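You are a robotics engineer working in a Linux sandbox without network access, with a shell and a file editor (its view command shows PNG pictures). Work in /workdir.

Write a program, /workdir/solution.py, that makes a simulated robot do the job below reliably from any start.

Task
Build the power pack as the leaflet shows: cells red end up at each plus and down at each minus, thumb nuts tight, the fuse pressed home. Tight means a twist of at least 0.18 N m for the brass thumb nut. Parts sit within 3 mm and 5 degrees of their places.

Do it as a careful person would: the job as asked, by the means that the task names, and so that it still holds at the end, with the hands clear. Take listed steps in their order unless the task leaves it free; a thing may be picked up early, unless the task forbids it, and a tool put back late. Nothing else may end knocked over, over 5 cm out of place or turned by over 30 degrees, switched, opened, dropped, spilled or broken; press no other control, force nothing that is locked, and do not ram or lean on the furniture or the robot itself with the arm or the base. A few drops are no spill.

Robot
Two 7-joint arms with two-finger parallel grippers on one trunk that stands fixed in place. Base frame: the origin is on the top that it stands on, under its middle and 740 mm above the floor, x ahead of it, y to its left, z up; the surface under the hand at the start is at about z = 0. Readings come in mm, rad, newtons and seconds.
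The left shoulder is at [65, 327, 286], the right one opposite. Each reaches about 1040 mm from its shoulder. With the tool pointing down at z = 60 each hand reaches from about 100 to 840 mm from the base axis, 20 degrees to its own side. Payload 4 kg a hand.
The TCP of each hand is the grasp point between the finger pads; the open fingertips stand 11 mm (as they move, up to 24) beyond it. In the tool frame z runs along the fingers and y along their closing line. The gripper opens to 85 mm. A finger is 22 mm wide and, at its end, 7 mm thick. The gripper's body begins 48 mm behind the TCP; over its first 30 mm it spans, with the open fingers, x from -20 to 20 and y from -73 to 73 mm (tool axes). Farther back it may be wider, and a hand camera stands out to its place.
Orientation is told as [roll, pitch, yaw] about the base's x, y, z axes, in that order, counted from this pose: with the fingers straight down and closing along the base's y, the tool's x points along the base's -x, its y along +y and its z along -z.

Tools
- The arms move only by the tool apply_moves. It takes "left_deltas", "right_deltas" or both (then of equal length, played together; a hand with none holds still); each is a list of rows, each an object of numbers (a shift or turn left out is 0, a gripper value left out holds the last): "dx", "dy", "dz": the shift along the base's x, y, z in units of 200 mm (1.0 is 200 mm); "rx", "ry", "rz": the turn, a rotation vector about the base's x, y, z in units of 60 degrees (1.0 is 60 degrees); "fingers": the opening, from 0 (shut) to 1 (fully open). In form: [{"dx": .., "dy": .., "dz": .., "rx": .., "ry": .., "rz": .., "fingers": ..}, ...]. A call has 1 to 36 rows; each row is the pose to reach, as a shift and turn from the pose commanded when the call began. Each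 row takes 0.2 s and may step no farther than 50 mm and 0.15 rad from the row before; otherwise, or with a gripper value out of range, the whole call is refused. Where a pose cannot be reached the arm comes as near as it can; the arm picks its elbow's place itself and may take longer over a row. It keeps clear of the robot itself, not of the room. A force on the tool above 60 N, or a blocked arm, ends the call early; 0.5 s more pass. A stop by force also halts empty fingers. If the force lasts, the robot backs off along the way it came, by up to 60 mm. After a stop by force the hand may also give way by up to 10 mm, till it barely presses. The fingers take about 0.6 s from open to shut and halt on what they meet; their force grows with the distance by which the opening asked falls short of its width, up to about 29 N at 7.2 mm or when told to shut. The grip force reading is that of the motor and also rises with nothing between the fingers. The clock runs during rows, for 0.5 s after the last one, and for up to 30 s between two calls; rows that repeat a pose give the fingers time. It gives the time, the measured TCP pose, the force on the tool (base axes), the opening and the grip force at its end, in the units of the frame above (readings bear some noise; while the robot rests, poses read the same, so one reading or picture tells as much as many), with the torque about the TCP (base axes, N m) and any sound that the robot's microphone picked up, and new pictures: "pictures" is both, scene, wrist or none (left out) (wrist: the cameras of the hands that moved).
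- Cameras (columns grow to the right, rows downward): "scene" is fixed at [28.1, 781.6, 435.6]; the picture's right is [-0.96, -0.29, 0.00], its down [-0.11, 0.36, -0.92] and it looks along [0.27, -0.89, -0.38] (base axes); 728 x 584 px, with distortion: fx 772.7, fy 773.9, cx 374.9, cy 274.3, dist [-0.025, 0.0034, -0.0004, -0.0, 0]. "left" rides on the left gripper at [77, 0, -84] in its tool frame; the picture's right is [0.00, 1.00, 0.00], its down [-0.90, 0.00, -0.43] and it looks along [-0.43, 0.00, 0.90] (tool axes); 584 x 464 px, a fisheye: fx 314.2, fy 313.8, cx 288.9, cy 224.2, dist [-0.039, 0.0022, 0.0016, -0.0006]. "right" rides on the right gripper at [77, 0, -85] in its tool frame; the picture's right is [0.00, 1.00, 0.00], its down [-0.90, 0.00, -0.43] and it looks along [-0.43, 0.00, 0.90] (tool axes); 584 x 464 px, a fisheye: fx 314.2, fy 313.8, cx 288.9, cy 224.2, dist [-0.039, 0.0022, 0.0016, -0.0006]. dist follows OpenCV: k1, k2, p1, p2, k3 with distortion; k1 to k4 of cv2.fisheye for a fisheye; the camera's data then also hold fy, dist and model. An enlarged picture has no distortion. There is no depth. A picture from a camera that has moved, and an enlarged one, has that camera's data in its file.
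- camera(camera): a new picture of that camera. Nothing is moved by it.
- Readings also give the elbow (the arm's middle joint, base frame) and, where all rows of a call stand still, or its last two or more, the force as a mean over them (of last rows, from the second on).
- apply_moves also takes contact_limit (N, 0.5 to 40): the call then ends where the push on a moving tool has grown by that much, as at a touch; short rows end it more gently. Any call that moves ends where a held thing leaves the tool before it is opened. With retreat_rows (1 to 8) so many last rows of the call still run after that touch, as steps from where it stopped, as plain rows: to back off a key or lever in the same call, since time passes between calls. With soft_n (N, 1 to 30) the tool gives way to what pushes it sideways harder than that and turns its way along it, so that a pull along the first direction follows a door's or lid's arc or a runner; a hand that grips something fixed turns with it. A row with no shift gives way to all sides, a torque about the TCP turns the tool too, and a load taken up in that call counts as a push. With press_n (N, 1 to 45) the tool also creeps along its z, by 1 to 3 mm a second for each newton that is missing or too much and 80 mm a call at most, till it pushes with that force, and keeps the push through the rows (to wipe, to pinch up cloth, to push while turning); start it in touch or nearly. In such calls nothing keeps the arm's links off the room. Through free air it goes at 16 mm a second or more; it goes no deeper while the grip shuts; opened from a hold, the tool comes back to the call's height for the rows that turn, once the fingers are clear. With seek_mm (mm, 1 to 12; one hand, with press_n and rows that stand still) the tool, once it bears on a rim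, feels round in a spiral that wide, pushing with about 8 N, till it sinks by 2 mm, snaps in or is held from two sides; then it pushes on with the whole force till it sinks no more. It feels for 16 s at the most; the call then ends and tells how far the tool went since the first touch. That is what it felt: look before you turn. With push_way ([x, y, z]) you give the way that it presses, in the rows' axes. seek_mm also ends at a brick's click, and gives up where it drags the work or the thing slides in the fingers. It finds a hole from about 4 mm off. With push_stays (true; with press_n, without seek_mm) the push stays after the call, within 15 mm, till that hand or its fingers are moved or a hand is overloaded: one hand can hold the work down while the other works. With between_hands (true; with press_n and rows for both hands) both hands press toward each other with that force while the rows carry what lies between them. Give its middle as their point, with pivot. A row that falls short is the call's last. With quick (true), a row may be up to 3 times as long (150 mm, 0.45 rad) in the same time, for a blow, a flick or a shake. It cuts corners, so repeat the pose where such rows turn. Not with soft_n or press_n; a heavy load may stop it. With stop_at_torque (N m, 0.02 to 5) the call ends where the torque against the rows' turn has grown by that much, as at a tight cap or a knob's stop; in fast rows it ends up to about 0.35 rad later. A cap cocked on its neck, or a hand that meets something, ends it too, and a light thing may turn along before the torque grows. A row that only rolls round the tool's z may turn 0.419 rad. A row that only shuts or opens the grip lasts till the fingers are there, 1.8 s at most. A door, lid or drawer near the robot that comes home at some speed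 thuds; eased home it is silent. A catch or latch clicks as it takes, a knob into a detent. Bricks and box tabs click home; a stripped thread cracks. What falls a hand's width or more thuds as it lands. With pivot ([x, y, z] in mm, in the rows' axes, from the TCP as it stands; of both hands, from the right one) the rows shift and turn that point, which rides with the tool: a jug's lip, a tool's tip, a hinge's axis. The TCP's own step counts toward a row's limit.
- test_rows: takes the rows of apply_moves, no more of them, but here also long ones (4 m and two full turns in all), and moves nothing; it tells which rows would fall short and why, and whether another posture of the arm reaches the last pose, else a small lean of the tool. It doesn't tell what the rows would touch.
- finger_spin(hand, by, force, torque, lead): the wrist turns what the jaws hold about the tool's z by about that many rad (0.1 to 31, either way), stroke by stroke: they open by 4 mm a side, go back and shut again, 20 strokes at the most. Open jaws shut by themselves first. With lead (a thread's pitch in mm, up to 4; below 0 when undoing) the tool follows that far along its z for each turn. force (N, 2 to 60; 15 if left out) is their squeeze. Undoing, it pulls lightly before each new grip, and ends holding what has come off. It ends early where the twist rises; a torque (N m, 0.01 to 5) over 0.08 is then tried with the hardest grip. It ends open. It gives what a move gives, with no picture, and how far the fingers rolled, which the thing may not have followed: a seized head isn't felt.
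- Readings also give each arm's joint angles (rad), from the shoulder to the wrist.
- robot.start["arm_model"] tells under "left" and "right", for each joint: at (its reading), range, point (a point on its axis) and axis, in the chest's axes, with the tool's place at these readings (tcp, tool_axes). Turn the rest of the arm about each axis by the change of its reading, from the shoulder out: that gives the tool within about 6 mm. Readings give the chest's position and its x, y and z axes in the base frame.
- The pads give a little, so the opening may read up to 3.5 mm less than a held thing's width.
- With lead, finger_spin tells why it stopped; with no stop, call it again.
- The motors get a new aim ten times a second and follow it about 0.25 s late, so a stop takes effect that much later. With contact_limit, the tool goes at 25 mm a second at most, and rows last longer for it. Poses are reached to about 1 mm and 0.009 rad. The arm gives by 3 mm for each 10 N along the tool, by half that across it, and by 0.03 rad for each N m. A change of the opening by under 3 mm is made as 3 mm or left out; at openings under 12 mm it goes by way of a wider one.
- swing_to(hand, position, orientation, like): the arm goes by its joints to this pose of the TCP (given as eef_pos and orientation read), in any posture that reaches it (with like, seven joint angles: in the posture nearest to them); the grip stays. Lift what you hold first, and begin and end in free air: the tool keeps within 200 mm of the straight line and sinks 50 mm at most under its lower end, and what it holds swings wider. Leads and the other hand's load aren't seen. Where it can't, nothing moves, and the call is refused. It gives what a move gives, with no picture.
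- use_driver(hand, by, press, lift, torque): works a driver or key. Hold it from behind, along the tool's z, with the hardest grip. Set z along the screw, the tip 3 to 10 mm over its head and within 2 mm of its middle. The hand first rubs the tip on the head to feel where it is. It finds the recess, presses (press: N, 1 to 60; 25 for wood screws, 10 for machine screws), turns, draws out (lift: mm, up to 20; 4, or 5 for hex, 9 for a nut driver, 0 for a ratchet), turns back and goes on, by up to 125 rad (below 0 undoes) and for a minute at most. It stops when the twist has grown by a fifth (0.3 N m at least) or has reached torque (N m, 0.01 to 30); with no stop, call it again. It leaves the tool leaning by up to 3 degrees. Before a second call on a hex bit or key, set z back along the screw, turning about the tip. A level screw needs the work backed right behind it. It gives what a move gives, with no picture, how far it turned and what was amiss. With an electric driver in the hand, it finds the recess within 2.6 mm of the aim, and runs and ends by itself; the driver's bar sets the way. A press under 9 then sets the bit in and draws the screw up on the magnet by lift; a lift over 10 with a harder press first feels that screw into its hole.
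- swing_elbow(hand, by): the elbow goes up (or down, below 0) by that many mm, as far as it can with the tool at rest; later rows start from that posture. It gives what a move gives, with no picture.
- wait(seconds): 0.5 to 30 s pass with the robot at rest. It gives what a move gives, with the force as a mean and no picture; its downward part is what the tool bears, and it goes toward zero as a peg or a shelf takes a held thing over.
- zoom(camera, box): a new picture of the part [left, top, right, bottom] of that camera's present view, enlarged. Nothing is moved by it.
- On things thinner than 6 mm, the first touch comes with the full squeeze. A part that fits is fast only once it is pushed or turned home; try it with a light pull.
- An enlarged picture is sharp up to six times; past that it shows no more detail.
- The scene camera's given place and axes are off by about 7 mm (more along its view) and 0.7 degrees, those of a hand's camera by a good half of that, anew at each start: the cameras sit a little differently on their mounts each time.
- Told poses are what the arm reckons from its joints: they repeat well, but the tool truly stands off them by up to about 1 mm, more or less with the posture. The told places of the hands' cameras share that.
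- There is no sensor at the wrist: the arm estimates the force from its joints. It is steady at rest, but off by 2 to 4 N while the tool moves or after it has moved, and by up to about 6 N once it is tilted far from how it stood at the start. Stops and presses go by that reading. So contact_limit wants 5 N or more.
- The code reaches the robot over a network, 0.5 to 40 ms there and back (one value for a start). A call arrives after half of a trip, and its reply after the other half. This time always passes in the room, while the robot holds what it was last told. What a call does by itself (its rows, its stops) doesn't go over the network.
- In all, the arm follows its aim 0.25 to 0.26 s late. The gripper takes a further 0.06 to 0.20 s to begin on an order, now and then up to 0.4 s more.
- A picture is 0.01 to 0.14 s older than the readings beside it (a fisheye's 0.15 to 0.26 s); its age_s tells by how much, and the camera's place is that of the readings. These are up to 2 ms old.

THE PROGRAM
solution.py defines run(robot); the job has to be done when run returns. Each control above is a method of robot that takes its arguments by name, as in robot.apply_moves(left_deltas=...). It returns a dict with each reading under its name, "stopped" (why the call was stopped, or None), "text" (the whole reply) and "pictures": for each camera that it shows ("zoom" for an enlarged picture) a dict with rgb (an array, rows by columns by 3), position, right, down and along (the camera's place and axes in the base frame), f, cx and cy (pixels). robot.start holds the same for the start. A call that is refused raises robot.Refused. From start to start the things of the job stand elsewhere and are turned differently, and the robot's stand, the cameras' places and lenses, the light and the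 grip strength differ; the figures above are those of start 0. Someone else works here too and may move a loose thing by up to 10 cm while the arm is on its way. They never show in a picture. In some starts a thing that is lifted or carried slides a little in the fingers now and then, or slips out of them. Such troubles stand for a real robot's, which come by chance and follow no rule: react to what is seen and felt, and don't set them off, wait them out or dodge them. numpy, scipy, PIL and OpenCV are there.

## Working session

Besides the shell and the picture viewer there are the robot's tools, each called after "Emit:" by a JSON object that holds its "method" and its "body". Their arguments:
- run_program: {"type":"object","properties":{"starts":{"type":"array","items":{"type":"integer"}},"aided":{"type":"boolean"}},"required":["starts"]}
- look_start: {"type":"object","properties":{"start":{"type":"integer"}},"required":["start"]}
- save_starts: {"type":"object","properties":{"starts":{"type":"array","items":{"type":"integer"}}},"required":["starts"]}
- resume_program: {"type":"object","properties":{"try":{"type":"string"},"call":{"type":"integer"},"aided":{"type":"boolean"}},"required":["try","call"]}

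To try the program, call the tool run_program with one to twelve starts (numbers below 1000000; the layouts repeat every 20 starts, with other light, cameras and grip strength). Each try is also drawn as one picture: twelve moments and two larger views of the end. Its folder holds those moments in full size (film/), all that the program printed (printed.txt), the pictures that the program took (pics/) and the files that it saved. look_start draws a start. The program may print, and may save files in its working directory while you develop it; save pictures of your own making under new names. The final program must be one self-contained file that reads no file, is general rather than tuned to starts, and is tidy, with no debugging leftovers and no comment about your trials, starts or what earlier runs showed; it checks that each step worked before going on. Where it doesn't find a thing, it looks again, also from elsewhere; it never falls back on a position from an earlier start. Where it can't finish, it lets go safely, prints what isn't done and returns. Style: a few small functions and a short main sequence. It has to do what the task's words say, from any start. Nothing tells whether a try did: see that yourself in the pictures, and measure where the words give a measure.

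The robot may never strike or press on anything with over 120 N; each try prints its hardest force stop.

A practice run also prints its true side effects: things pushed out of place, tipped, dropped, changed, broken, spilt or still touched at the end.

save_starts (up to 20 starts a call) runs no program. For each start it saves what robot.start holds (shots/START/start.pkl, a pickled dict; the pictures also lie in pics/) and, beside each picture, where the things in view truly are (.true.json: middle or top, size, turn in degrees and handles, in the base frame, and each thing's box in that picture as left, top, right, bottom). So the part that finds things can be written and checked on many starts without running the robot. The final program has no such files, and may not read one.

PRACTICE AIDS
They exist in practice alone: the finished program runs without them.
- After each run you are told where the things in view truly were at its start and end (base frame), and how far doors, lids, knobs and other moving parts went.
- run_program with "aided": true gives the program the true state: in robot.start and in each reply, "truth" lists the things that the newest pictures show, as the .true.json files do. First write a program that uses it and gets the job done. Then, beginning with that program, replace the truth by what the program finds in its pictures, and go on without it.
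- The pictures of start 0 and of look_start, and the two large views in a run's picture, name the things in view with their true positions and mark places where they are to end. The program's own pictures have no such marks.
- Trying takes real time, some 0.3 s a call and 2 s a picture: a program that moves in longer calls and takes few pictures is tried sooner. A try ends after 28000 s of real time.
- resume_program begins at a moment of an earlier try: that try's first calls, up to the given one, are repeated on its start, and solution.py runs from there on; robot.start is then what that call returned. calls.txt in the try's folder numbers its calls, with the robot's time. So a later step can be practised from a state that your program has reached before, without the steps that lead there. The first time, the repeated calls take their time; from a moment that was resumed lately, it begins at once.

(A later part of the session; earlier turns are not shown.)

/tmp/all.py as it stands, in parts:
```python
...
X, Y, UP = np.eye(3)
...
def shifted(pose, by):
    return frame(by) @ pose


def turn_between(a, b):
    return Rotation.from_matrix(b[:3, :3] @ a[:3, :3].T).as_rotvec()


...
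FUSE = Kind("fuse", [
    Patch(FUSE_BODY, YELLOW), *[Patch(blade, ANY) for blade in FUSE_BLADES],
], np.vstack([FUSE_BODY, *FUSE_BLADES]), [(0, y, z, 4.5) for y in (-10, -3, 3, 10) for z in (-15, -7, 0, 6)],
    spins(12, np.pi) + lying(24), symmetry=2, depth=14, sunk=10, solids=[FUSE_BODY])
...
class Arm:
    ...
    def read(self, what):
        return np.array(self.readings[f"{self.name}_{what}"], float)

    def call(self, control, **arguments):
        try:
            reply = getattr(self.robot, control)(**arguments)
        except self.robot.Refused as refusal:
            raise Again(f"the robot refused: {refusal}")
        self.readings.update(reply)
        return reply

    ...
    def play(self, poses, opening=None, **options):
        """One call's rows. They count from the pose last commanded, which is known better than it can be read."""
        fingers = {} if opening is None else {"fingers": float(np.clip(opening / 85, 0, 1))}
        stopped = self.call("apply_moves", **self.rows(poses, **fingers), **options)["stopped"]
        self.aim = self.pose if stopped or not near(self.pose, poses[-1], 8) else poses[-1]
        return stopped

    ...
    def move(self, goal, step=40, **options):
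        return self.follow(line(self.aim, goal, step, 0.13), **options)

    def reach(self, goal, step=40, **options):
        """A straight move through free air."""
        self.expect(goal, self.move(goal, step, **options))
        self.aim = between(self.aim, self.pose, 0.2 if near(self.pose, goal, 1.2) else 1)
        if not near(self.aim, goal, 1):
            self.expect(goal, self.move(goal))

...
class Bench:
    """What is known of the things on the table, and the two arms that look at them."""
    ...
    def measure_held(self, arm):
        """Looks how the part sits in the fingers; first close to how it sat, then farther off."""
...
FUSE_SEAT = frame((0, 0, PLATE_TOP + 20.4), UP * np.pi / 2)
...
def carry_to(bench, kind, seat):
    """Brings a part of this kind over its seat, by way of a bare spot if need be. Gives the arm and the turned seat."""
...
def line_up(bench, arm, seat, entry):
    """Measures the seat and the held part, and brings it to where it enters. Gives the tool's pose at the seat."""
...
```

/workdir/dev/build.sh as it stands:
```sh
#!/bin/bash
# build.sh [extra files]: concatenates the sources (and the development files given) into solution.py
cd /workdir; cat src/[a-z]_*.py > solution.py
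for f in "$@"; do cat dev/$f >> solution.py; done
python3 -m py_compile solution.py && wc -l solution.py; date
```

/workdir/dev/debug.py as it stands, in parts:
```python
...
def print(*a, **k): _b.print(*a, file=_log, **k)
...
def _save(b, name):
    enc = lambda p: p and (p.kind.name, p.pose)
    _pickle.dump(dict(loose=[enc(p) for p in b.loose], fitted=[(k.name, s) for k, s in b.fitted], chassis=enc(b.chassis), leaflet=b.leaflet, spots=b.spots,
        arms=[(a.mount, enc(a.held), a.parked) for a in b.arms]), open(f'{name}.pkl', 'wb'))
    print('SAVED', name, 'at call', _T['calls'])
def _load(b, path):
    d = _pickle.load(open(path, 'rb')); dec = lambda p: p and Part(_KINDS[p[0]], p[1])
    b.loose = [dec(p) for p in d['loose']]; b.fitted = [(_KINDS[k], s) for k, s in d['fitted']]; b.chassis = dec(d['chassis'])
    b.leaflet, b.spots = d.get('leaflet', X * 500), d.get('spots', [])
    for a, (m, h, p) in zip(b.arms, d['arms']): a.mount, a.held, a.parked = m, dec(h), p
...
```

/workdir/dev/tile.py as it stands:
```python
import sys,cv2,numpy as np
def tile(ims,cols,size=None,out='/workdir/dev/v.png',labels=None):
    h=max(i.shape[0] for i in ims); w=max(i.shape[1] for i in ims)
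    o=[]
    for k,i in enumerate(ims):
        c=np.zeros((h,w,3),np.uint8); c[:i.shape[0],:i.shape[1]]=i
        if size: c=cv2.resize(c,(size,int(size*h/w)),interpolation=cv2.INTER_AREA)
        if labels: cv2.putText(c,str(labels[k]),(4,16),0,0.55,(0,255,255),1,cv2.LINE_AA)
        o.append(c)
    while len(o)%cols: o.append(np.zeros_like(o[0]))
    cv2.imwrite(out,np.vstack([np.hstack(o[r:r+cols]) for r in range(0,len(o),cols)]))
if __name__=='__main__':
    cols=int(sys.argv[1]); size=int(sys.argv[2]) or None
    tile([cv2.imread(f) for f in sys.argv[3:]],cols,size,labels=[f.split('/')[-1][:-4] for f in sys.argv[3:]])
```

View /workdir/dev/v.png

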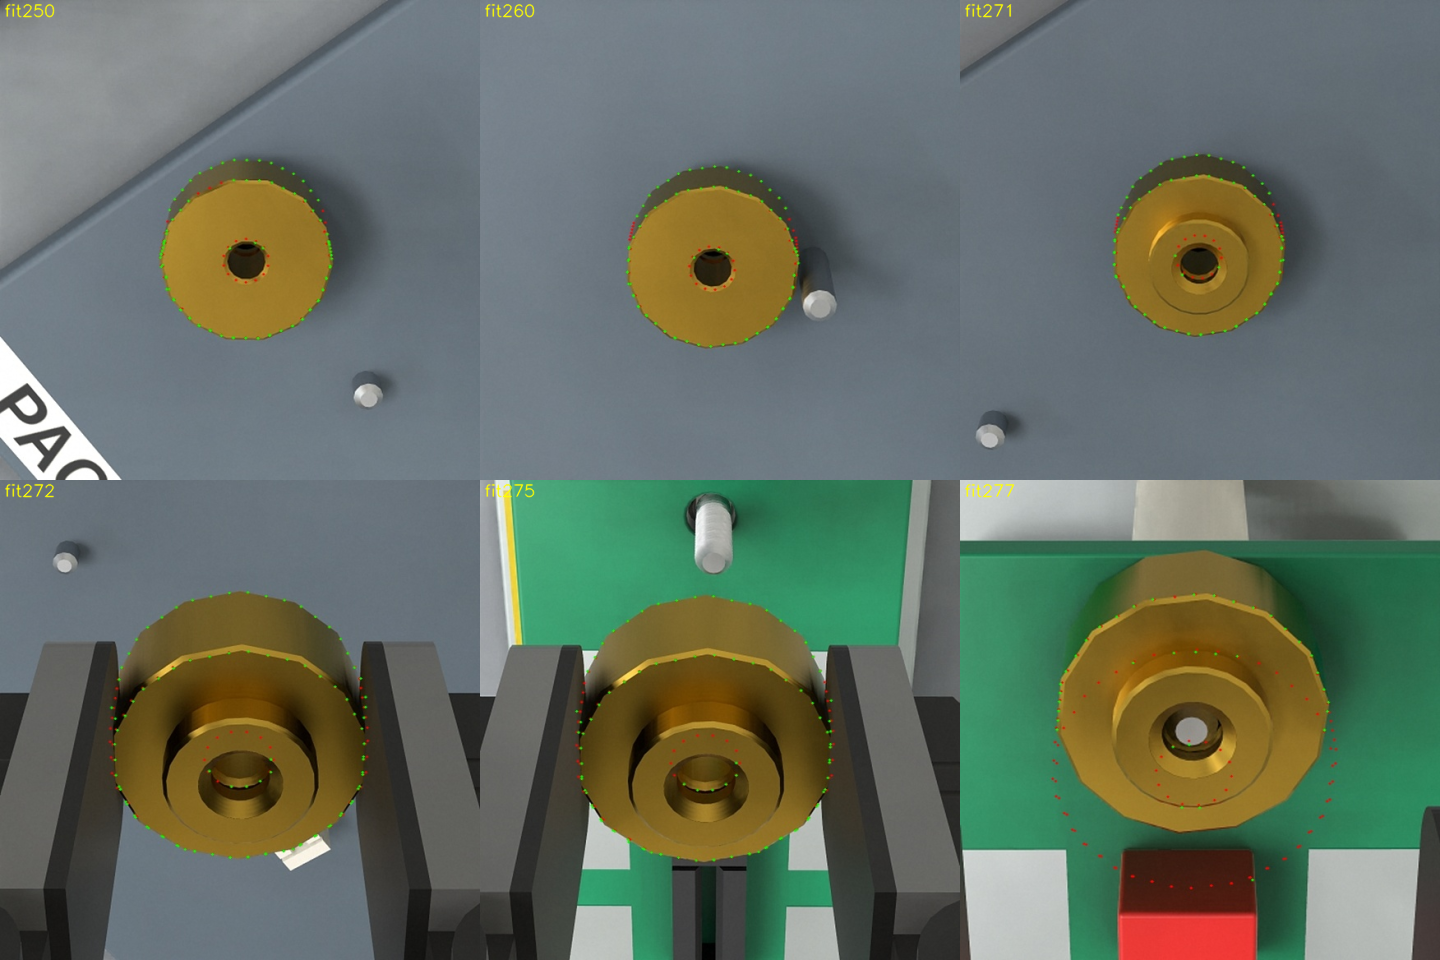

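```bash
cd /workdir; f() { echo "=== $1"; n=$(grep -n "$2" runs/030_start$1/log.txt | head -${4:-1} | tail -1 | cut -d: -f1); dev/log.py 030_start$1 $((n-$3)) $((n+1)) 150 | grep -v "SURVEY"; }; f 47 "nut was not lifted" 20; f 49 "nut was not lifted" 20;  f 40 "fuse was not lifted" 22; f 45 "nut does not go in" 14; f 47 "out of reach" 8
```

```text
=== 47
#461 871.3 l n3 p[295.3 -104.6 135.5] o[-0.1 -0.2 175.4] F[0.2 0.1 -0.5] w37.9/0.0
   fit259 contact plate s=0.96 at[230.52 -97.05 77.41] d[2.84 -0.2 -0.15] turn[0.1 0.1 -0.9] z[0.01 -0 1] 
   fit260 thumb nut s=0.85 at[298.98 -106.02 86.66] d[1.06 0.54 -0] turn[-0 -0.5 -2.6] z[-0 -0 1] 
SEATED thumb nut True at [297.92 -106.56 86.66] up truth brass thumb nut [299.0, -105.0, 84.0] 0
STEP 14 install thumb nut real 977
PLAN thumb nut [227.5 -415 17.7] [163.28 -87.59 92.37] ('left', 2.7, 'lean', 20, 20) 0.9s
#467 877.7 l n16 p[235.6 -381.9 123.2] o[0.1 20 77.2] F[1.4 -0.1 0.6] w37.9/0.1
   fit261 thumb nut s=0.88 at[229.5 -415.17 16.66] d[-0 -0.17 -1.04] turn[-0 0 -9.3] z[0 0 1] (of 3)
PLAN thumb nut [229.47 -415.22 17.7] [163.28 -87.59 92.37] ('left', 2.32, 'lean', 20, 20) 1.3s
#471 880.0 l n1 p[235.4 -381.5 123.1] o[0.1 20 77.3] F[0.8 -0.3 0.5] w37.9/0.0
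#472 881.1 l n3 p[242.6 -384.1 123.1] o[-0.2 20.1 67.2] F[1.5 0 0.6] w37.9/0.0
#473 882.2 l n2 p[232.5 -407.2 53.7] o[0.1 19.9 67.2] F[1.2 -0.9 0.5] w37.9/0.0
#474 883.2 l n2 {c: 7} p[230.9 -411.5 40.5] o[0 19.9 67.2] F[1.3 -0.9 0.7] w37.9/0.1
FEEL left -0.4
#475 884.4 l n1 p[230.9 -411.6 40.6] o[0 19.9 67.2] F[0.9 -1.1 0.4] w0.0/20.4
#476 886.5 l n8 p[231 -411.2 145.8] o[0 19.9 67.2] F[1.6 -0.6 0.6] w0.0/20.5
Trouble: the thumb nut was not lifted.
#477 887.4 l n2 p[231.1 -411.4 161.6] o[0 19.9 67.2] F[1.2 -0.9 -0.1] w0.0/20.2
=== 49
#351 459.1 l n8 p[207.3 -223.4 134] o[0.1 -0.1 -154.1] F[0 1.5 1.3] w20.7/0.1
   fit240 thumb nut s=0.80 at[211.37 -222.62 18.87] d[0.28 0.13 0.68] turn[-0.5 2.3 0] z[0.04 0.01 1] (of 10)
PLAN thumb nut [210.92 -222.84 17.7] [247.87 -18.26 91.68] ('left', 0.05, 'lean', 0, 0) 1.3s
#355 462.0 l n1 p[207.4 -223.2 134.1] o[0.2 -0.1 -154.1] F[0.1 1.5 1.3] w37.7/0.1
#356 463.0 l n2 p[211.3 -223.2 134.1] o[0.1 -0.1 -150.9] F[0.3 0.9 0] w37.7/0.0
#357 464.2 l n3 p[210.7 -223.2 52.9] o[0.1 -0.1 -150.9] F[-0.3 1.4 0.7] w37.7/0.1
#358 465.3 l n2 {c: 7} p[210.9 -223.4 39.2] o[0.2 -0.1 -150.9] F[0.4 1.1 1.2] w37.7/0.0
FEEL left 0.7
#359 466.4 l n1 p[210.8 -223.3 39.1] o[0.2 -0.1 -150.9] F[0.8 1 1.5] w0.0/30.2
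#360 468.5 l n8 p[210.5 -223.2 144] o[0.2 -0.1 -150.9] F[0.6 1.6 -0.5] w0.0/30.0
Trouble: the thumb nut was not lifted.
#361 469.4 l n2 p[211 -223.3 160.1] o[0.2 -0.1 -151] F[0.8 0.9 0.5] w0.0/30.6
=== 40
   fit297 fuse s=0.96 at[258.2 -157.89 12.99] d[1.95 0.78 1.1] turn[0 -0 0.2] z[0.97 0.26 0] (of 4)
#595 1275.2 l n24 p[164.4 600.8 330.1] o[0.2 0.1 -108.8] F[0.2 0.3 0.5] w38.0/0.1
PLAN fuse [257.92 -157.95 12.25] [221.1 34.79 97.46] None 5.1s
#597 1285.7 r n2 p[164.7 -600 330.2] o[-0.3 0 108.9] F[-1.3 -1.6 0.4] w28.8/0.0
PLAN fuse [257.92 -157.95 12.25] [320 -40 8.25] ('left', 14.39, 'lean', 0, 0) 10.8s
#602 1286.8 l n1 p[164.4 600.7 330] o[0.2 0.2 -108.8] F[0.3 0.2 0.3] w41.2/0.0
#603 1292.2 l n24 p[257.5 -157.5 134.1] o[0.1 0 -165] F[-2.6 2.3 0.9] w41.2/0.2
#604 1293.3 l n3 p[257.2 -157 52.8] o[0.1 0 -165] F[-3.4 0.3 0.9] w41.2/0.1
#605 1294.0 l n1 p[258.4 -157.8 53.2] o[0.2 0 -165] F[-2.8 0.4 0.8] w41.2/0.0
#606 1295.4 l n3 {c: 7} p[258.5 -158.1 32.6] o[0.2 0 -165] F[-1.6 1.2 2.1] w41.2/0.1
FEEL left 0.0
#607 1296.5 l n1 p[258.5 -158.1 32.4] o[0.2 0 -165] F[-2 0.2 1.8] w0.0/18.1
#608 1298.7 l n8 p[258 -157.9 137.8] o[0.2 0 -165] F[-1.4 0.5 0.9] w0.0/18.0
Trouble: the fuse was not lifted.
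#609 1299.6 l n2 p[258.2 -158.1 154.5] o[0.3 0 -165] F[-1.5 1.4 -1] w0.0/18.0
=== 45
#464 834.2 l n2 {c: 7} p[199.2 -357 39.8] o[0.1 9.8 85.6] F[0.9 -0.8 0.1] w38.0/0.1
FEEL left -0.3
#465 835.4 l n1 p[199.1 -357 39.7] o[-0.2 10.2 85.6] F[0.5 -0.8 1.9] w25.5/34.7
#466 837.5 l n8 p[198.8 -357.5 145.6] o[-0.1 10.2 85.6] F[0.4 -1.3 -0.4] w25.5/35.0
   fit275 thumb nut s=0.86 at[200.29 -359.87 123.65] d[-0.01 -1.62 -0.05] turn[0 0.4 0] z[0 0.01 1] 
#469 841.2 l n11 p[350.7 21.1 150.4] o[-0.1 9.5 75.1] F[0.8 -0.2 0.4] w25.5/35.2
   fit276 contact plate s=0.92 at[333.76 -47.2 77.44] d[-0.13 -0.26 0.07] turn[-0 -0 0] z[0 -0 1] 
   fit277 studs s=0.13 at[334.02 -47.27 0.64] d[0.35 -0.38 -0] turn[0 0 -0] z[0 -0 1] 
   fit278 thumb nut s=0.76 at[351.55 18.52 129.34] d[0.11 -0.04 -1.11] turn[0 -2.4 0] z[-0.01 -0.05 1] 
#476 846.0 l n1 {c: 14} p[351 21.3 124.2] o[-0.3 11.8 75] F[1.2 -1.3 -0.2] w25.5/34.9
#477 847.1 l n2 {c: 7} p[350.3 20.5 118.4] o[-0.3 11.8 75] F[0.6 -2 -0.4] w24.9/35.2 STOP2 touch askedtouch
#478 848.1 l n1 {c: 7} p[350.8 21.7 117.9] o[0.1 12.1 75.1] F[0.6 -0.2 -1.2] w24.9/35.1 STOP1 touch askedtouch
FEEL left 7.0
Trouble: the thumb nut does not go in.
#479 849.2 l n3 p[350.8 21 148.3] o[0.1 12.2 75.1] F[1 0.1 -0.7] w24.9/34.7
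=== 47
#665 1397.6 l n13 p[228.8 -98.8 169] o[-0.2 0.4 -129.2] F[-0.4 0 -0.3] w37.9/0.1
   fit332 contact plate s=0.92 at[228.34 -98.11 77.32] d[-0.53 -0.09 -0.69] turn[0.1 -0.2 0.1] z[-0 -0.01 1] 
#668 1400.0 l n1 p[228.8 -98.7 169] o[-0.2 0.4 -129.2] F[-0.5 0 -0.3] w0.0/20.2
#669 1400.7 l n1 p[227.7 -98.7 142.6] o[-0.3 0.4 -129.3] F[0 -1 0.8] w0.0/20.2
#670 1401.4 l n1 p[228.7 -99.3 144.5] o[-0.2 0.4 -129.2] F[0 -0.4 -0.8] w0.0/20.1
#671 1403.5 l n8 {c: 30} p[228.6 -99.9 130.4] o[0.3 0.6 -129.3] F[0 5.7 27.8] w0.0/15.7
#672 1404.9 l n4 p[227.3 -97.4 158] o[-1 0.4 -128.8] F[0.5 -0.8 -0.2] w0.0/20.0
Trouble: the left hand did not get there: out of reach.
#673 1405.8 l n2 p[228.5 -97.3 173.8] o[-0.9 0.3 -128.8] F[0.6 -0.5 -0.1] w0.0/20.2
```

```bash
cd /workdir; dev/log.py 030_start57 "STEP 2" "STEP 3" 150 | grep -v "PLAN" | grep "fit\|Troub\|SEAT\|FEEL\|STOP\|{c" | head -40; echo; dev/log.py 030_start57 "STEP 8" "STEP 9" 170 | grep "fit\|Troub\|SEAT\|FEEL\|STOP\|PLAN\|SURVEY" | head -60
```

```text
   fit52 cell s=0.93 at[358.17 261.85 40.5] d[-0.01 0.02 0] turn[-0 -0 0.1] z[-0 0 1] (of 13)
#99 194.5 r n3 {c: 7} p[358.2 260.9 76.9] o[0.2 0.1 119.8] F[0.4 -2.3 -0.6] w30.4/0.1
FEEL left -2.0
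   fit55 cell s=0.82 at[356.47 261.4 145.76] d[0.04 0.95 -0.36] turn[1.1 0.2 0] z[-0.02 -0.01 1] (of 2)
   fit56 chassis s=0.90 at[239.12 87.2 0.39] d[-2.6 2.12 0.34] turn[0.2 0 0.3] z[-0 -0 1] 
   fit57 cell s=0.72 at[209.58 114.21 150.3] d[1.68 -1.67 -1.54] turn[-0.6 1.7 -0] z[-0.03 -0.02 1] 
#109 209.5 r n3 {c: 14} p[207.6 113.4 96.4] o[0.6 -1.2 -120] F[1.4 0.3 -0.6] w18.0/25.1
#111 211.3 r n4 {c: 7} p[207.6 113.8 94.9] o[0.6 -1.9 -120] F[1.3 0.3 0.5] w18.0/24.7 STOP2 touch askedtouch
#112 212.3 r n3 {c: 7} p[207.9 114 94.7] o[0.7 -1.9 -120] F[2.9 0.6 2] w18.0/24.6 STOP2 touch askedtouch
FEEL left 21.0
Trouble: the cell does not go in.
   fit58 chassis s=0.99 at[239.34 87.19 0.03] d[0.23 -0.01 -0.36] turn[-0 0.1 -0] z[-0 -0 1] 
   fit59 chassis s=0.90 at[239.23 87.41 0.27] d[-0.12 0.21 0.23] turn[0 -0.1 0] z[-0 -0 1] 
   fit61 cell s=0.66 at[205.75 111.64 149.05] d[-3.23 -0.21 1.53] turn[-0.4 -6.1 0] z[0.05 0.09 0.99] (of 12)
#124 226.4 r n3 {c: 14} p[207.7 113.2 98.8] o[-0.1 1.2 -119.4] F[-0.1 1.4 0.5] w18.0/24.8
#125 227.5 r n4 {c: 7} p[207.8 113.3 94.4] o[-0.1 1.2 -119.4] F[-0.5 0.1 0.9] w18.0/24.6 STOP2 touch askedtouch
#126 228.5 r n3 {c: 7} p[207.9 113.6 94.2] o[-0.1 1.4 -119.7] F[1.4 0.1 0.9] w18.0/25.1 STOP2 touch askedtouch
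FEEL left 20.0
Trouble: the cell does not go in.
   fit72 chassis s=0.99 at[239.43 87.33 -0.17] d[0.2 -0.08 -0.43] turn[-0 0.1 -0] z[-0 -0 1] 
   fit73 chassis s=0.99 at[239.33 87.11 0.24] d[-0.1 -0.21 0.4] turn[-0.1 -0.1 0] z[-0 -0 1] 
   fit75 cell s=0.64 at[205.35 110.7 150.2] d[-3.47 -0.19 0.26] turn[-0.2 -7.4 0] z[0.06 0.11 0.99] (of 12)
#138 242.7 r n3 {c: 14} p[206.5 111.6 98.1] o[-0.6 5.8 -120] F[0.4 0.6 -0.7] w18.0/24.9
#139 243.7 r n4 {c: 7} p[206.6 111.9 94.2] o[-0.6 5.7 -120] F[1.6 0.8 -1.9] w18.0/24.3 STOP2 touch askedtouch
#140 245.3 r n3 {c: 7} p[207.3 111.6 76] o[-0.7 5.8 -120] F[1.6 1.1 1.1] w18.0/25.0 STOP3 touch askedtouch
FEEL left 2.4
   fit86 chassis s=0.96 at[237.96 85.72 -0.01] d[-1.36 -1.39 -0.25] turn[0.2 -0.1 1.2] z[-0 -0.01 1] 
   fit87 cell s=0.87 at[205.62 111.64 40.34] d[0.04 -0.1 -0] turn[-0 0 -1.9] z[-0 -0.01 1] 
SEATED cell True at [205.58 111.74 40.34] up truth pack cell [207.0, 111.0, 40.0] 0

PLAN cell [162.5 317.5 40.5] [278.58 94.44 40.23] ('right', 1.68, 'lean', 10, 10) 1.3s
   fit253 cell s=0.52 at[163.49 319.08 9.59] d[-3.01 1.58 -7.56] turn[1.8 4 1] z[1 0.02 -0.07] (of 20)
Trouble: the cell is not where it was.
   fit264 chassis s=0.99 at[237.63 86.25 0.05] d[-0.24 0.34 0.13] turn[-0.1 -0 0] z[0 -0 1] 
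SURVEY leaflet [512 0 0] spots 60 [('cont', 426, -216, 1), ('cell', 267, 90, 1), ('fuse', 217, -250, 0), ('thum', 247, -325, 1), ('thum', 230, -145, 1), ('spac', 332, -27
PLAN cell [267.5 90 59.5] [278.33 94.88 40.34] None 0.7s
PLAN cell [267.5 90 59.5] [200 -60 36.5] ('left', 41.12, 'lean', 0, 0) 15.6s
   fit276 cell s=0.27 at[253.78 84.5 35.62] d[-2.72 -1.5 -0.53] turn[-0 -0 7.1] z[-0.38 0.93 -0] (of 20)
Trouble: the cell is not where it was.
   fit285 chassis s=0.89 at[240.89 83.84 -1.15] d[3.26 -2.41 -1.2] turn[-0.4 0.3 -0.2] z[0.01 0 1] 
SURVEY leaflet [516 8 0] spots 49 [('cont', 426, -224, 1), ('cell', 260, 115, 1), ('fuse', 217, -250, 0), ('thum', 247, -325, 1), ('thum', 230, -145, 1), ('spac', 332, -2
PLAN cell [260 115 59.5] [281.8 92.64 38.89] None 0.9s
PLAN cell [260 115 59.5] [200 -60 36.5] ('right', 40.28, 'lean', 0, 0) 16.9s
   fit293 cell s=0.19 at[252.76 110.27 52.5] d[-0.27 -0.26 0] turn[-0 -0 -0] z[-0 0 -1] (of 20)
Trouble: the cell is not where it was.
   fit306 chassis s=0.99 at[238.34 86.21 -0.23] d[-2.55 2.36 0.93] turn[0.4 -0.3 0.2] z[0 -0 1] 
SURVEY leaflet [516 12 0] spots 55 [('cont', 430, -212, 1), ('cell', 217, 100, 1), ('fuse', 217, -250, 0), ('thum', 247, -325, 1), ('thum', 230, -147, 1), ('spac', 332, -
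PLAN cell [217.5 100 59.5] [279.01 94.84 40.09] None 0.7s
PLAN cell [217.5 100 59.5] [200 -60 36.5] ('left', 41.5, 'lean', 10, 10) 16.5s
   fit325 cell s=0.74 at[208.12 108.77 35.94] d[0.29 1.29 0.1] turn[-3.7 0.8 -0] z[0.21 0.98 -0.07] (of 20)
PLAN cell [207.84 107.48 35.85] [279.01 94.84 40.09] None 0.1s
PLAN cell [207.84 107.48 35.85] [200 -60 36.5] None 0.1s
Trouble: no cell is within reach.
   fit327 chassis s=0.89 at[240.18 83.61 -0.86] d[1.84 -2.59 -0.63] turn[-0.5 0.5 -0.2] z[0.01 0.01 1] 
SURVEY leaflet [512 0 0] spots 60 [('cont', 426, -216, 1), ('cell', 220, 125, 1), ('fuse', 217, -250, 0), ('thum', 247, -325, 1), ('thum', 230, -145, 1), ('spac', 332, -2
PLAN cell [220 125 59.5] [281.2 92.44 39.06] None 0.7s
PLAN cell [220 125 59.5] [200 -60 36.5] ('right', 40.7, 'lean', 10, 10) 15.5s
   fit346 cell s=0.25 at[206.85 136.58 56.36] d[-0.15 -1.22 -3.53] turn[2.7 0.1 1.4] z[-0 0.05 -1] (of 20)
Trouble: the cell is not where it was.
   fit348 chassis s=0.99 at[238.16 85.96 -0.49] d[-2.02 2.35 0.37] turn[0.5 -0.4 0.2] z[0 -0 1] 
SURVEY leaflet [512 8 0] spots 57 [('cont', 426, -216, 1), ('cell', 210, 82, 1), ('fuse', 217, -250, 0), ('thum', 247, -325, 1), ('thum', 230, -145, 1), ('spac', 332, -27
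PLAN cell [210 82.5 59.5] [278.85 94.62 39.81] None 0.7s
PLAN cell [210 82.5 59.5] [200 -60 36.5] ('left', 41.65, 'lean', 10, 10) 15.4s
   fit367 cell s=0.40 at[209.9 96.86 36.17] d[0.07 -0.07 0.02] turn[-0.8 0.2 -0.6] z[0.27 0.96 -0.01] (of 20)
Trouble: the cell is not where it was.
   fit369 chassis s=0.89 at[240.56 83.81 -1] d[2.4 -2.15 -0.51] turn[-0.4 0.4 -0.2] z[0.01 0.01 1] 
SURVEY leaflet [516 8 0] spots 57 [('cont', 430, -216, 1), ('cell', 142, 312, 0), ('fuse', 220, -250, 0), ('thum', 247, -325, 1), ('thum', 230, -147, 1), ('spac', 332, -2
PLAN cell [142.5 312.5 17.15] [281.53 92.63 38.97] None 0.2s
PLAN cell [142.5 312.5 17.15] [200 -60 36.5] ('left', 14.55, 'lean', 42, 48) 14.0s
   fit372 cell s=0.87 at[142.23 317.08 8.73] d[-0.14 -0 -0.1] turn[-1.2 -0.1 0] z[-1 -0 -0] (of 3)
PLAN cell [142.92 317.07 9.17] [281.53 92.63 38.97] None 0.1s
PLAN cell [142.92 317.07 9.17] [200 -60 36.5] ('right', 43.48, 'lean', 20, 20) 9.2s
FEEL left 0.1
   fit383 cell s=0.15 at[149.31 316.6 127.31] d[0.61 0.06 0.29] turn[0 -0.9 0] z[-0.96 -0 -0.28] (of 12)
Trouble: the cell is not in the fingers as it was.
   fit385 chassis s=0.99 at[238.39 85.73 -0.07] d[-2.17 1.92 0.93] turn[0.4 -0.4 0.2] z[0 -0 1] 
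#512 1099.7 r n3 {c: 6} p[403.5 129.4 47.8] o[-0.3 -19.7 -105.3] F[0.7 -1.3 -0.3] w18.0/24.4 STOP2 touch askedtouch
#513 1100.7 r n3 {c: 6} p[403.2 129.6 44.2] o[-0.3 -19.8 -105.3] F[0.9 -0.2 1.8] w18.0/24.2 STOP2 touch askedtouch
FEEL left 20.2
PLAN cell [400.48 120.07 25.39] [279.07 94.39 40.24] None 0.1s
PLAN cell [400.48 120.07 25.39] [200 -60 36.5] ('left', 13.03, 'lean', 42, 48) 22.5s
   fit386 cell s=0.19 at[405.33 125.83 25.08] d[0.85 -0.24 -0.27] turn[-0 0 -0.4] z[-0.27 -0.96 0] (of 10)
Trouble: the cell is not where it was.
```

```bash
cd /workdir/runs/030_start57 && python3 ../../dev/tile.py 4 400 fit054.jpg fit057.jpg fit061.jpg fit075.jpg fit253.jpg fit372.jpg fit383.jpg fit386.jpg; grep MOUNT log.txt
```

```text
  MOUNT [-0.01  0.45 -2.68] [3.04 2.21 1.06] 0.01
  MOUNT [-1.07 -0.8  -3.2 ] [2.15 0.87 1.44] 0.06
  MOUNT [-1.47 -0.86 -3.38] [ 2.28  1.66 -1.76] 0.18
  MOUNT [-1.24 -0.87 -3.3 ] [ 2.27  1.01 -1.74] 0.23
  MOUNT [ 0.    0.21 -1.11] [ 5.27 -0.5  -0.28] 0.0
  MOUNT [1.42 4.3  0.87] [ 4.61 -0.61 -0.26] 0.04
  MOUNT [1.33 4.23 0.82] [ 4.55  2.65 -4.38] 0.1
  MOUNT [1.38 4.41 0.79] [ 4.99  2.66 -3.65] 0.17
```

View /workdir/dev/v.png

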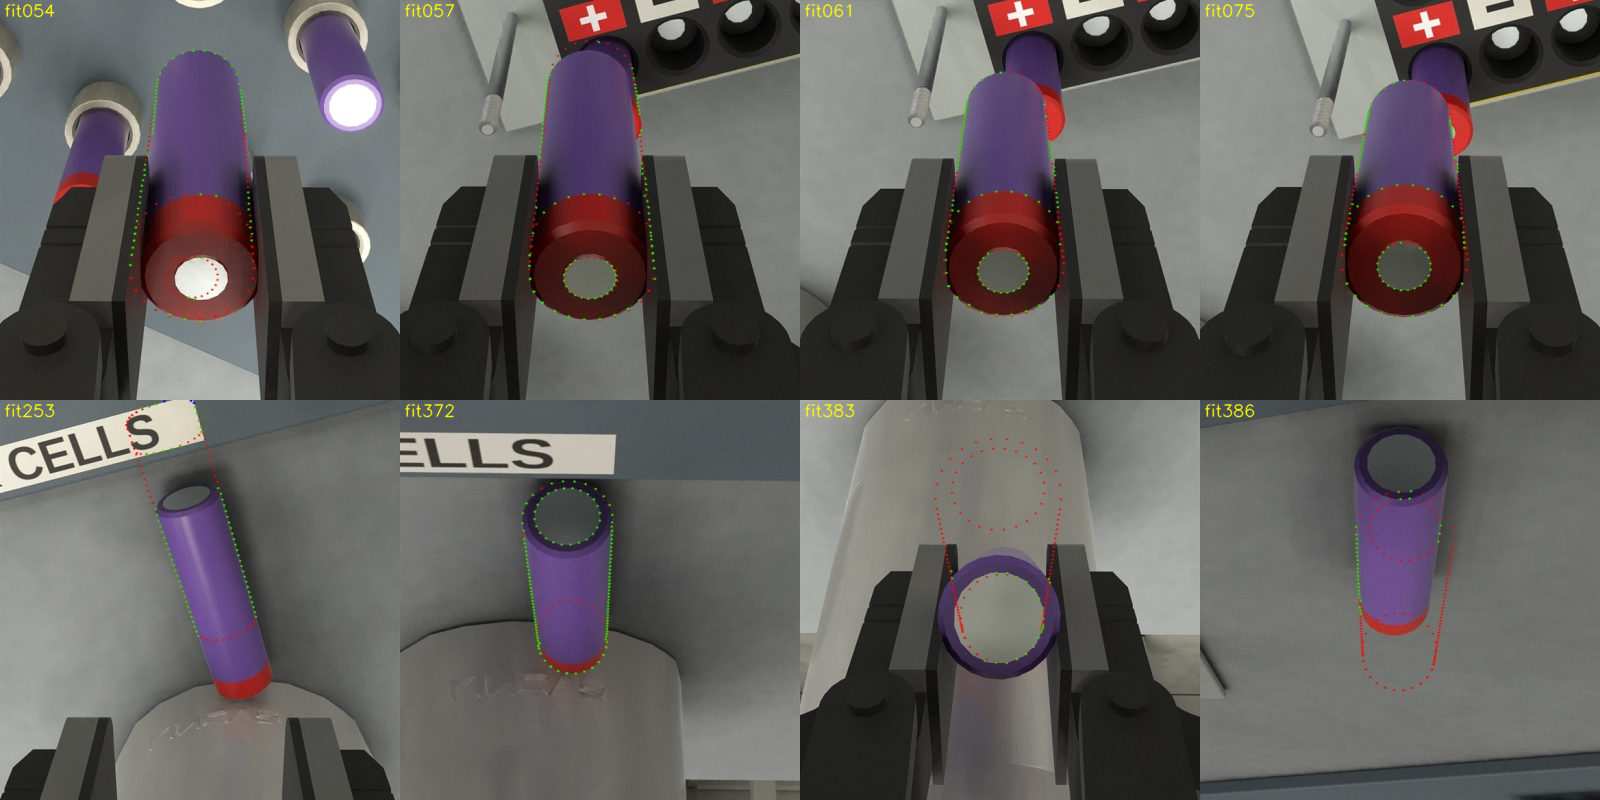

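```bash
cd /workdir/runs/030_start50 && ls pics/*left.png pics/*right.png | tail -22 | tr '\n' ' '; ls ../030_start42/pics/*left.png ../030_start42/pics/*right.png | tail -12 | tr '\n' ' '; python3 ../../dev/tile.py 2 0 $(ls pics/*right.png | tail -2) $(ls pics/*left.png | tail -5 | head -2)
```

```text
pics/000_left.png pics/000_right.png pics/001_left.png pics/002_right.png pics/009_left.png pics/032_right.png pics/052_right.png pics/056_right.png pics/060_right.png pics/066_left.png pics/069_left.png pics/073_left.png pics/667_left.png pics/680_left.png pics/693_left.png pics/725_left.png ../030_start42/pics/669_right.png ../030_start42/pics/672_right.png ../030_start42/pics/676_left.png ../030_start42/pics/679_left.png ../030_start42/pics/682_left.png ../030_start42/pics/717_left.png ../030_start42/pics/722_left.png ../030_start42/pics/725_left.png ../030_start42/pics/728_left.png ../030_start42/pics/733_right.png ../030_start42/pics/736_right.png ../030_start42/pics/739_right.png 
```

View /workdir/dev/v.png

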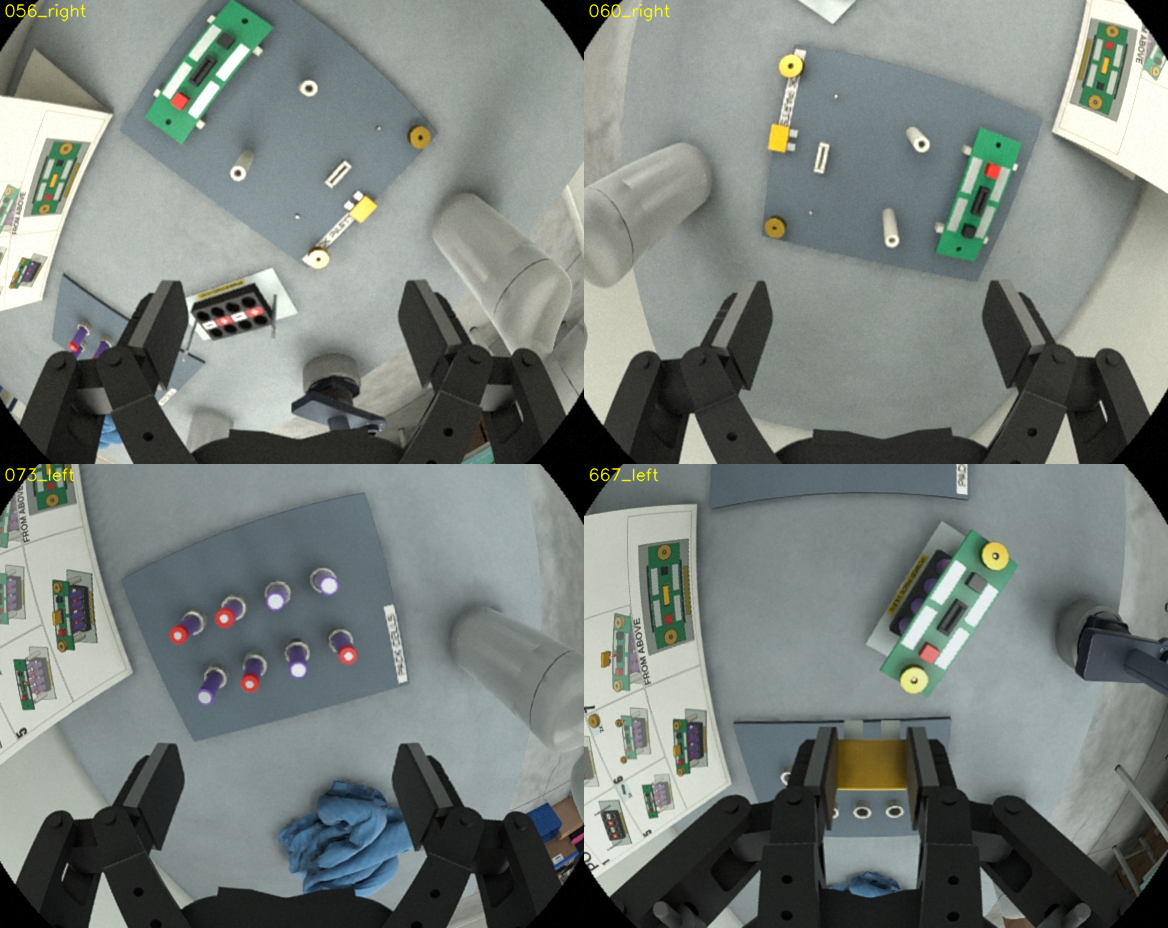

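```bash
cd /workdir && cat > dev/exp10.py <<'EOF'

def run(robot):
    bench = Bench(robot); _load(bench, '/workdir/runs/030_start50/step16.pkl')
    arm, seat = carry_to(bench, FUSE, FUSE_SEAT)
    _save(bench, 'held')
EOF
dev/build.sh debug.py exp10.py; grep -n "" runs/030_start50/calls.txt | sed -n '566,570p;598,602p' | cut -c1-150
```

```text
1368 solution.py
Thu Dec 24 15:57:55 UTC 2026
566:566 1207.5 s zoom
567:567 1208.6 s wait
568:568 1208.6 s zoom
569:569 1217.0 s test_rows
570:570 1221.6 s apply_moves
598:598 1272.6 s wait
599:599 1272.7 s zoom
600:600 1278.2 s apply_moves
601:601 1279.3 s wait
602:602 1279.3 s zoom
```

Emit:
{"method": "resume_program", "body": {"try": "030_start50", "call": 568, "aided": true}}

```text
start 50: the program ran to its end; ended at 1303 s after 53 calls; force stops 0; side effects: pp fuse is still touched; picture: runs/031_start50/film.png
truly, at the start (base frame, mm): power pack chassis middle [219.0, -20.0, 45.0], turned 63.0 degrees; pack cell middle [251.0, 285.0, 41.0], turned -87.0 degrees; pack cell middle [255.0, 216.0, 41.0], turned -87.0 degrees; pack cell middle [301.0, 288.0, 41.0], turned -87.0 degrees; pack cell middle [305.0, 218.0, 41.0], turned -87.0 degrees; pack cell middle [351.0, 291.0, 41.0], turned -87.0 degrees; pack cell middle [355.0, 221.0, 41.0], turned -87.0 degrees; pack cell middle [401.0, 293.0, 41.0], turned -87.0 degrees; pack cell middle [404.0, 223.0, 41.0], turned -87.0 degrees; contact plate middle [430.0, -266.0, 28.0], turned -90.0 degrees; spacer tube middle [335.0, -216.0, 42.0], turned -90.0 degrees; spacer tube middle [335.0, -316.0, 42.0], turned -90.0 degrees; brass thumb nut middle [191.0, -172.0, 16.0], turned 114.0 degrees; brass thumb nut middle [205.0, -362.0, 16.0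], turned 9.0 degrees; yellow fuse middle [197.0, -254.0, 13.0], turned -90.0 degrees; power pack leaflet middle [607.0, 50.0, 133.0], turned -92.0 degrees
truly, at the end (base frame, mm): power pack chassis middle [218.0, -22.0, 45.0], turned 61.0 degrees; pack cell middle [208.0, -3.0, 40.0], turned -86.0 degrees; pack cell middle [252.0, 2.0, 40.0], turned 32.0 degrees; pack cell middle [220.0, 20.0, 40.0], turned -85.0 degrees; pack cell middle [195.0, -24.0, 40.0], turned -129.0 degrees; pack cell middle [215.0, -64.0, 40.0], turned -102.0 degrees; pack cell middle [240.0, -20.0, 40.0], turned -68.0 degrees; pack cell middle [227.0, -42.0, 40.0], turned 164.0 degrees; pack cell middle [183.0, -46.0, 40.0], turned 4.0 degrees; contact plate middle [218.0, -21.0, 81.0], turned -120.0 degrees; spacer tube middle [251.0, 37.0, 38.0], turned -90.0 degrees; spacer tube middle [185.0, -81.0, 38.0], turned -77.0 degrees; brass thumb nut middle [251.0, 37.0, 84.0], turned 88.0 degrees; brass thumb nut middle [185.0, -81.0, 84.0], turned -31.0 degrees; yellow fuse middle [218.0, -24.0, 134.0], turned -120.0 degrees; pack parts board middle [335.0, -266.0, 14.0], turned -90.0 degrees
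```

```bash
cd /workdir && tail -2 runs/031_start50/calls.txt; cat > dev/exp11.py <<'EOF'

def run(robot):
    bench = Bench(robot); _load(bench, '/workdir/runs/031_start50/held.pkl')
    arm = bench.busy_arm
    turn = min(FUSE.turns, key=lambda t: norm(turn_between(arm.pose @ arm.held.pose, bench.chassis.pose @ FUSE_SEAT @ t)))
    seat = FUSE_SEAT @ turn
    tool = line_up(bench, arm, seat, 12)
    off = (bench.chassis.pose @ seat)[:3, 0] * OFFSET
    tool = shifted(tool, off)
    arm.reach(shifted(tool, UP * 15))
    print('tool', tool[:3, 3], 'across', (bench.chassis.pose @ seat)[:3, 0])
    arm.move(shifted(tool, UP * -2), 8, contact_limit=6)
    arm.play([arm.aim] * 3, press_n=20, seek_mm=4, push_way=[0, 0, -1]); print(arm.readings['text'][:600])
    arm.aim = arm.pose
    arm.play([arm.aim])
    print(arm.move(shifted(arm.aim, UP * 8), 8, contact_limit=6))
    arm.call('wait', seconds=0.5); print(arm.read('force'))
    bench.measure_held(arm)
OFFSET = 1.5
EOF
dev/build.sh debug.py exp11.py
```

```text
620 1297.7 s zoom
621 1303.1 s apply_moves
1382 solution.py
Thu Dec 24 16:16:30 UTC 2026
```

Emit:
{"method": "resume_program", "body": {"try": "031_start50", "call": 621, "aided": true}}

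```text
start 50: the program ran to its end; ended at 1321 s after 15 calls; force stops 0; side effects: pp fuse is still touched; picture: runs/032_start50/film.png
truly, at the start (base frame, mm): power pack chassis middle [219.0, -20.0, 45.0], turned 63.0 degrees; pack cell middle [251.0, 285.0, 41.0], turned -87.0 degrees; pack cell middle [255.0, 216.0, 41.0], turned -87.0 degrees; pack cell middle [301.0, 288.0, 41.0], turned -87.0 degrees; pack cell middle [305.0, 218.0, 41.0], turned -87.0 degrees; pack cell middle [351.0, 291.0, 41.0], turned -87.0 degrees; pack cell middle [355.0, 221.0, 41.0], turned -87.0 degrees; pack cell middle [401.0, 293.0, 41.0], turned -87.0 degrees; pack cell middle [404.0, 223.0, 41.0], turned -87.0 degrees; contact plate middle [430.0, -266.0, 28.0], turned -90.0 degrees; spacer tube middle [335.0, -216.0, 42.0], turned -90.0 degrees; spacer tube middle [335.0, -316.0, 42.0], turned -90.0 degrees; brass thumb nut middle [191.0, -172.0, 16.0], turned 114.0 degrees; brass thumb nut middle [205.0, -362.0, 16.0], turned 9.0 degrees; yellow fuse middle [197.0, -254.0, 13.0], turned -90.0 degrees; power pack leaflet middle [607.0, 50.0, 133.0], turned -92.0 degrees
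truly, at the end (base frame, mm): power pack chassis middle [218.0, -22.0, 45.0], turned 61.0 degrees; pack cell middle [208.0, -2.0, 40.0], turned -86.0 degrees; pack cell middle [252.0, 2.0, 40.0], turned 32.0 degrees; pack cell middle [220.0, 20.0, 40.0], turned -85.0 degrees; pack cell middle [195.0, -24.0, 40.0], turned -129.0 degrees; pack cell middle [215.0, -64.0, 40.0], turned -102.0 degrees; pack cell middle [240.0, -20.0, 40.0], turned -68.0 degrees; pack cell middle [227.0, -42.0, 40.0], turned 164.0 degrees; pack cell middle [183.0, -46.0, 40.0], turned 4.0 degrees; contact plate middle [218.0, -21.0, 81.0], turned -120.0 degrees; spacer tube middle [251.0, 37.0, 38.0], turned -90.0 degrees; spacer tube middle [185.0, -81.0, 38.0], turned -77.0 degrees; brass thumb nut middle [250.0, 38.0, 84.0], turned 88.0 degrees; brass thumb nut middle [185.0, -81.0, 84.0], turned -31.0 degrees; yellow fuse middle [221.0, -23.0, 99.0], turned -120.0 degrees; pack parts board middle [335.0, -266.0, 14.0], turned -90.0 degrees
```

```bash
cd /workdir; cut -c1-420 runs/032_start50/log.txt | grep -v "^left_\|^right_\|^chest"
```

```text
  fit1 contact plate s=0.74 at[217.7  -21.99  77.11] d[-0.3   0.68 -0.24] turn[-0.2 -0.3  0.1] z[-0.  0.  1.]
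  fit2 contact plate s=0.74 at[217.7  -21.99  77.11] d[-9.3   0.68 -0.24] turn[-0.2 -0.3  0.1] z[-0.  0.  1.]
  fit3 contact plate s=0.74 at[217.7  -21.99  77.11] d[-4.8  -7.12 -0.24] turn[-0.2 -0.3  0.1] z[-0.  0.  1.]
  fit4 contact plate s=0.74 at[217.7  -21.99  77.1 ] d[ 4.2  -7.11 -0.24] turn[-0.2 -0.2  0.1] z[-0.  0.  1.]
  fit5 contact plate s=0.74 at[217.69 -21.99  77.1 ] d[ 8.7   0.68 -0.24] turn[-0.2 -0.3  0.1] z[-0.  0.  1.]
  fit6 contact plate s=0.74 at[217.7  -21.99  77.11] d[ 4.2   8.47 -0.24] turn[-0.2 -0.3  0.1] z[-0.  0.  1.]
  fit7 contact plate s=0.74 at[217.7  -21.99  77.11] d[-4.8   8.47 -0.24] turn[-0.2 -0.3  0.1] z[-0.  0.  1.]
  fit8 fuse s=0.44 at[217.45 -22.56 138.75] d[-1.06 -0.17 -0.44] turn[ 0.1  1.1 -0.1] z[-0.02  0.01  1.  ]
  fit9 fuse s=0.70 at[216.27 -24.06 138.68] d[-1.21  1.71 -0.21] turn[-0.   0.7 -0.1] z[-0.01  0.    1.  ]
  fit10 fuse s=0.16 at[220.26 -25.83 133.65] d[-0.58  1.24  0.34] turn[-0.1 -0.2  0.1] z[ 0. -0.  1.]
  fit11 fuse s=0.28 at[214.5  -23.25 131.65] d[-0.66  1.91  0.97] turn[0. 2. 0.] z[-0.03  0.02  1.  ]
  fit12 fuse s=0.71 at[216.13 -23.99 138.66] d[ 1.7   1.72 -5.28] turn[ 0.   0.6 -0.1] z[-0.01  0.    1.  ]
  fit13 fuse s=0.70 at[216.19 -24.01 138.67] d[ 4.74  1.72 -0.13] turn[-0.   0.6 -0.1] z[-0.01  0.    1.  ]
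  fit14 fuse s=0.70 at[216.33 -24.09 138.7 ] d[1.84 1.71 4.93] turn[-0.   0.7 -0.1] z[-0.01  0.    1.  ]
  fit15 fuse s=0.72 at[216.43 -24.15 138.72] d[-4.1   1.71  4.83] turn[-0.   0.8 -0.1] z[-0.01  0.01  1.  ]
  fit16 fuse s=0.79 at[216.66 -24.51 138.32] d[-3.86  1.9  -1.19] turn[ 0.1  1.  -0.1] z[-0.15  0.08  0.99]
  #7 1307.6 l apply n2 {'contact_limit': 14} p[236.9 -31.4 118.2] o[  0.  -54.  150.1] F[-1.8  2.3 -2.2] M[-0.16  0.27  0.09] w29.1/38.7 q[ 0.8  1.1 -0.3  1.1 -0.2  1.8 -0.4]
  #8 1308.3 l apply n1  p[235.8 -30.4 118.9] o[  0.  -53.9 150.1] F[-1.3  2.2 -2.3] M[-0.19  0.29  0.17] w29.1/38.5 q[ 0.8  1.1 -0.3  1.1 -0.2  1.8 -0.4]
tool [235.8  -31.09 103.7 ] across [-0.87  0.5  -0.  ]
  #9 1309.5 l apply n3 {'contact_limit': 6} p[236.1 -30.6 112.1] o[  0.1 -54.  150.1] F[-0.6  0.5 -0.6] M[-0.01  0.31  0.02] w29.1/38.8 q[ 0.8  1.1 -0.3  1.1 -0.2  1.8 -0.4] stopped in row 3 (left hand): F changed by as much as was asked; the commanded pose now lies on the row's line, as far along as the tool got
  #10 1317.1 l apply n3 {'press_n': 20, 'seek_mm': 4, 'push_way': [0, 0, -1]} p[240.3 -34.4 104.4] o[ -0.3 -60.1 150.4] F[-0.6  1.3  0.2] M[-0.22  0.14  0.22] w29.1/38.5 q[ 0.8  1.2 -0.3  1.  -0.2  1.9 -0.4] the left tool went since the first touch: [4.0, -3.8, -7.8] stopped in row 3 (left hand): it sank and bears again, or is held from two sides; the commanded pose is now the measured one
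time: 1317.1
  #11 1317.8 l apply n1  p[240.3 -34.4 104.4] o[ -0.3 -60.2 150.5] F[-0.6  1.4  0.4] M[-0.21  0.13  0.17] w29.1/38.9 q[ 0.8  1.2 -0.3  1.  -0.2  1.9 -0.4]
  #12 1318.8 l apply n2 {'contact_limit': 6} p[240.4 -34.7 107.1] o[ -0.2 -60.5 150.3] F[-1.3 -0.3  0.4] M[ 0.01  0.39 -0.11] w29.1/38.9 q[ 0.8  1.2 -0.3  1.  -0.2  1.9 -0.5] stopped in row 2 (left hand): F changed by as much as was asked; the commanded pose now lies on the row's line, as far along as the tool got
stopped in row 2 (left hand): the force on the tool changed by as much as was asked; the commanded pose now lies on the row's line, as far along as the tool got
[-1.3 -0.2  0.2]
  fit17 fuse s=0.64 at[221.43 -25.25 103.56] d[ 0.49  0.17 -1.11] turn[ 0.1  0.5 -0.1] z[ 0.09 -0.06  0.99]
  fit18 fuse s=0.66 at[221.45 -25.28 103.55] d[ 0.51  0.18 -1.13] turn[ 0.1  0.6 -0.1] z[ 0.09 -0.06  0.99]
  fit19 fuse s=0.32 at[223.77 -25.59  97.85] d[ 0.53 -0.7  -0.21] turn[-0.   2.3  0.1] z[ 0.06 -0.04  1.  ]
  fit20 fuse s=0.40 at[217.36 -22.74  98.13] d[-0.14  0.03  0.54] turn[-0.1  2.2  0.1] z[ 0.06 -0.04  1.  ]
  fit21 fuse s=0.62 at[217.78 -23.01 103.9 ] d[ 1.08  0.04 -2.74] turn[ 0.   0.2 -0.1] z[ 0.09 -0.06  0.99]
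  fit22 fuse s=0.41 at[218.52 -23.44 107.26] d[1.58 0.04 0.05] turn[-0.  -0.4  0. ] z[ 0.1  -0.06  0.99]
  fit23 fuse s=0.37 at[219.28 -23.86 107.25] d[-0.98  0.02  4.5 ] turn[-0.   1.1  0. ] z[ 0.08 -0.05  1.  ]
  fit24 fuse s=0.65 at[221.6  -25.36 103.53] d[-2.39  0.18  3.93] turn[ 0.1  0.4 -0.1] z[ 0.09 -0.06  0.99]
  fit25 fuse s=0.38 at[222.64 -25.06  97.87] d[ 2.65 -0.59 -0.07] turn[-0.  -2.8  0. ] z[ 0.01 -0.01  1.  ]
  fit26 fuse s=0.66 at[220.62 -24.35 104.2 ] d[ 2.45 -0.21  0.99] turn[-0.  -1.1 -0. ] z[ 0.24 -0.14  0.96]
  fit27 fuse s=0.23 at[223.81 -25.55  97.48] d[ 0.23 -0.75 -1.4 ] turn[-0.  -0.3  0. ] z[-0.16  0.09  0.98]
  fit28 fuse s=0.27 at[220.06 -24.37 112.09] d[-1.81  0.07 -0.63] turn[ 0.   0.8 -0. ] z[ 0.33 -0.2   0.92]
```

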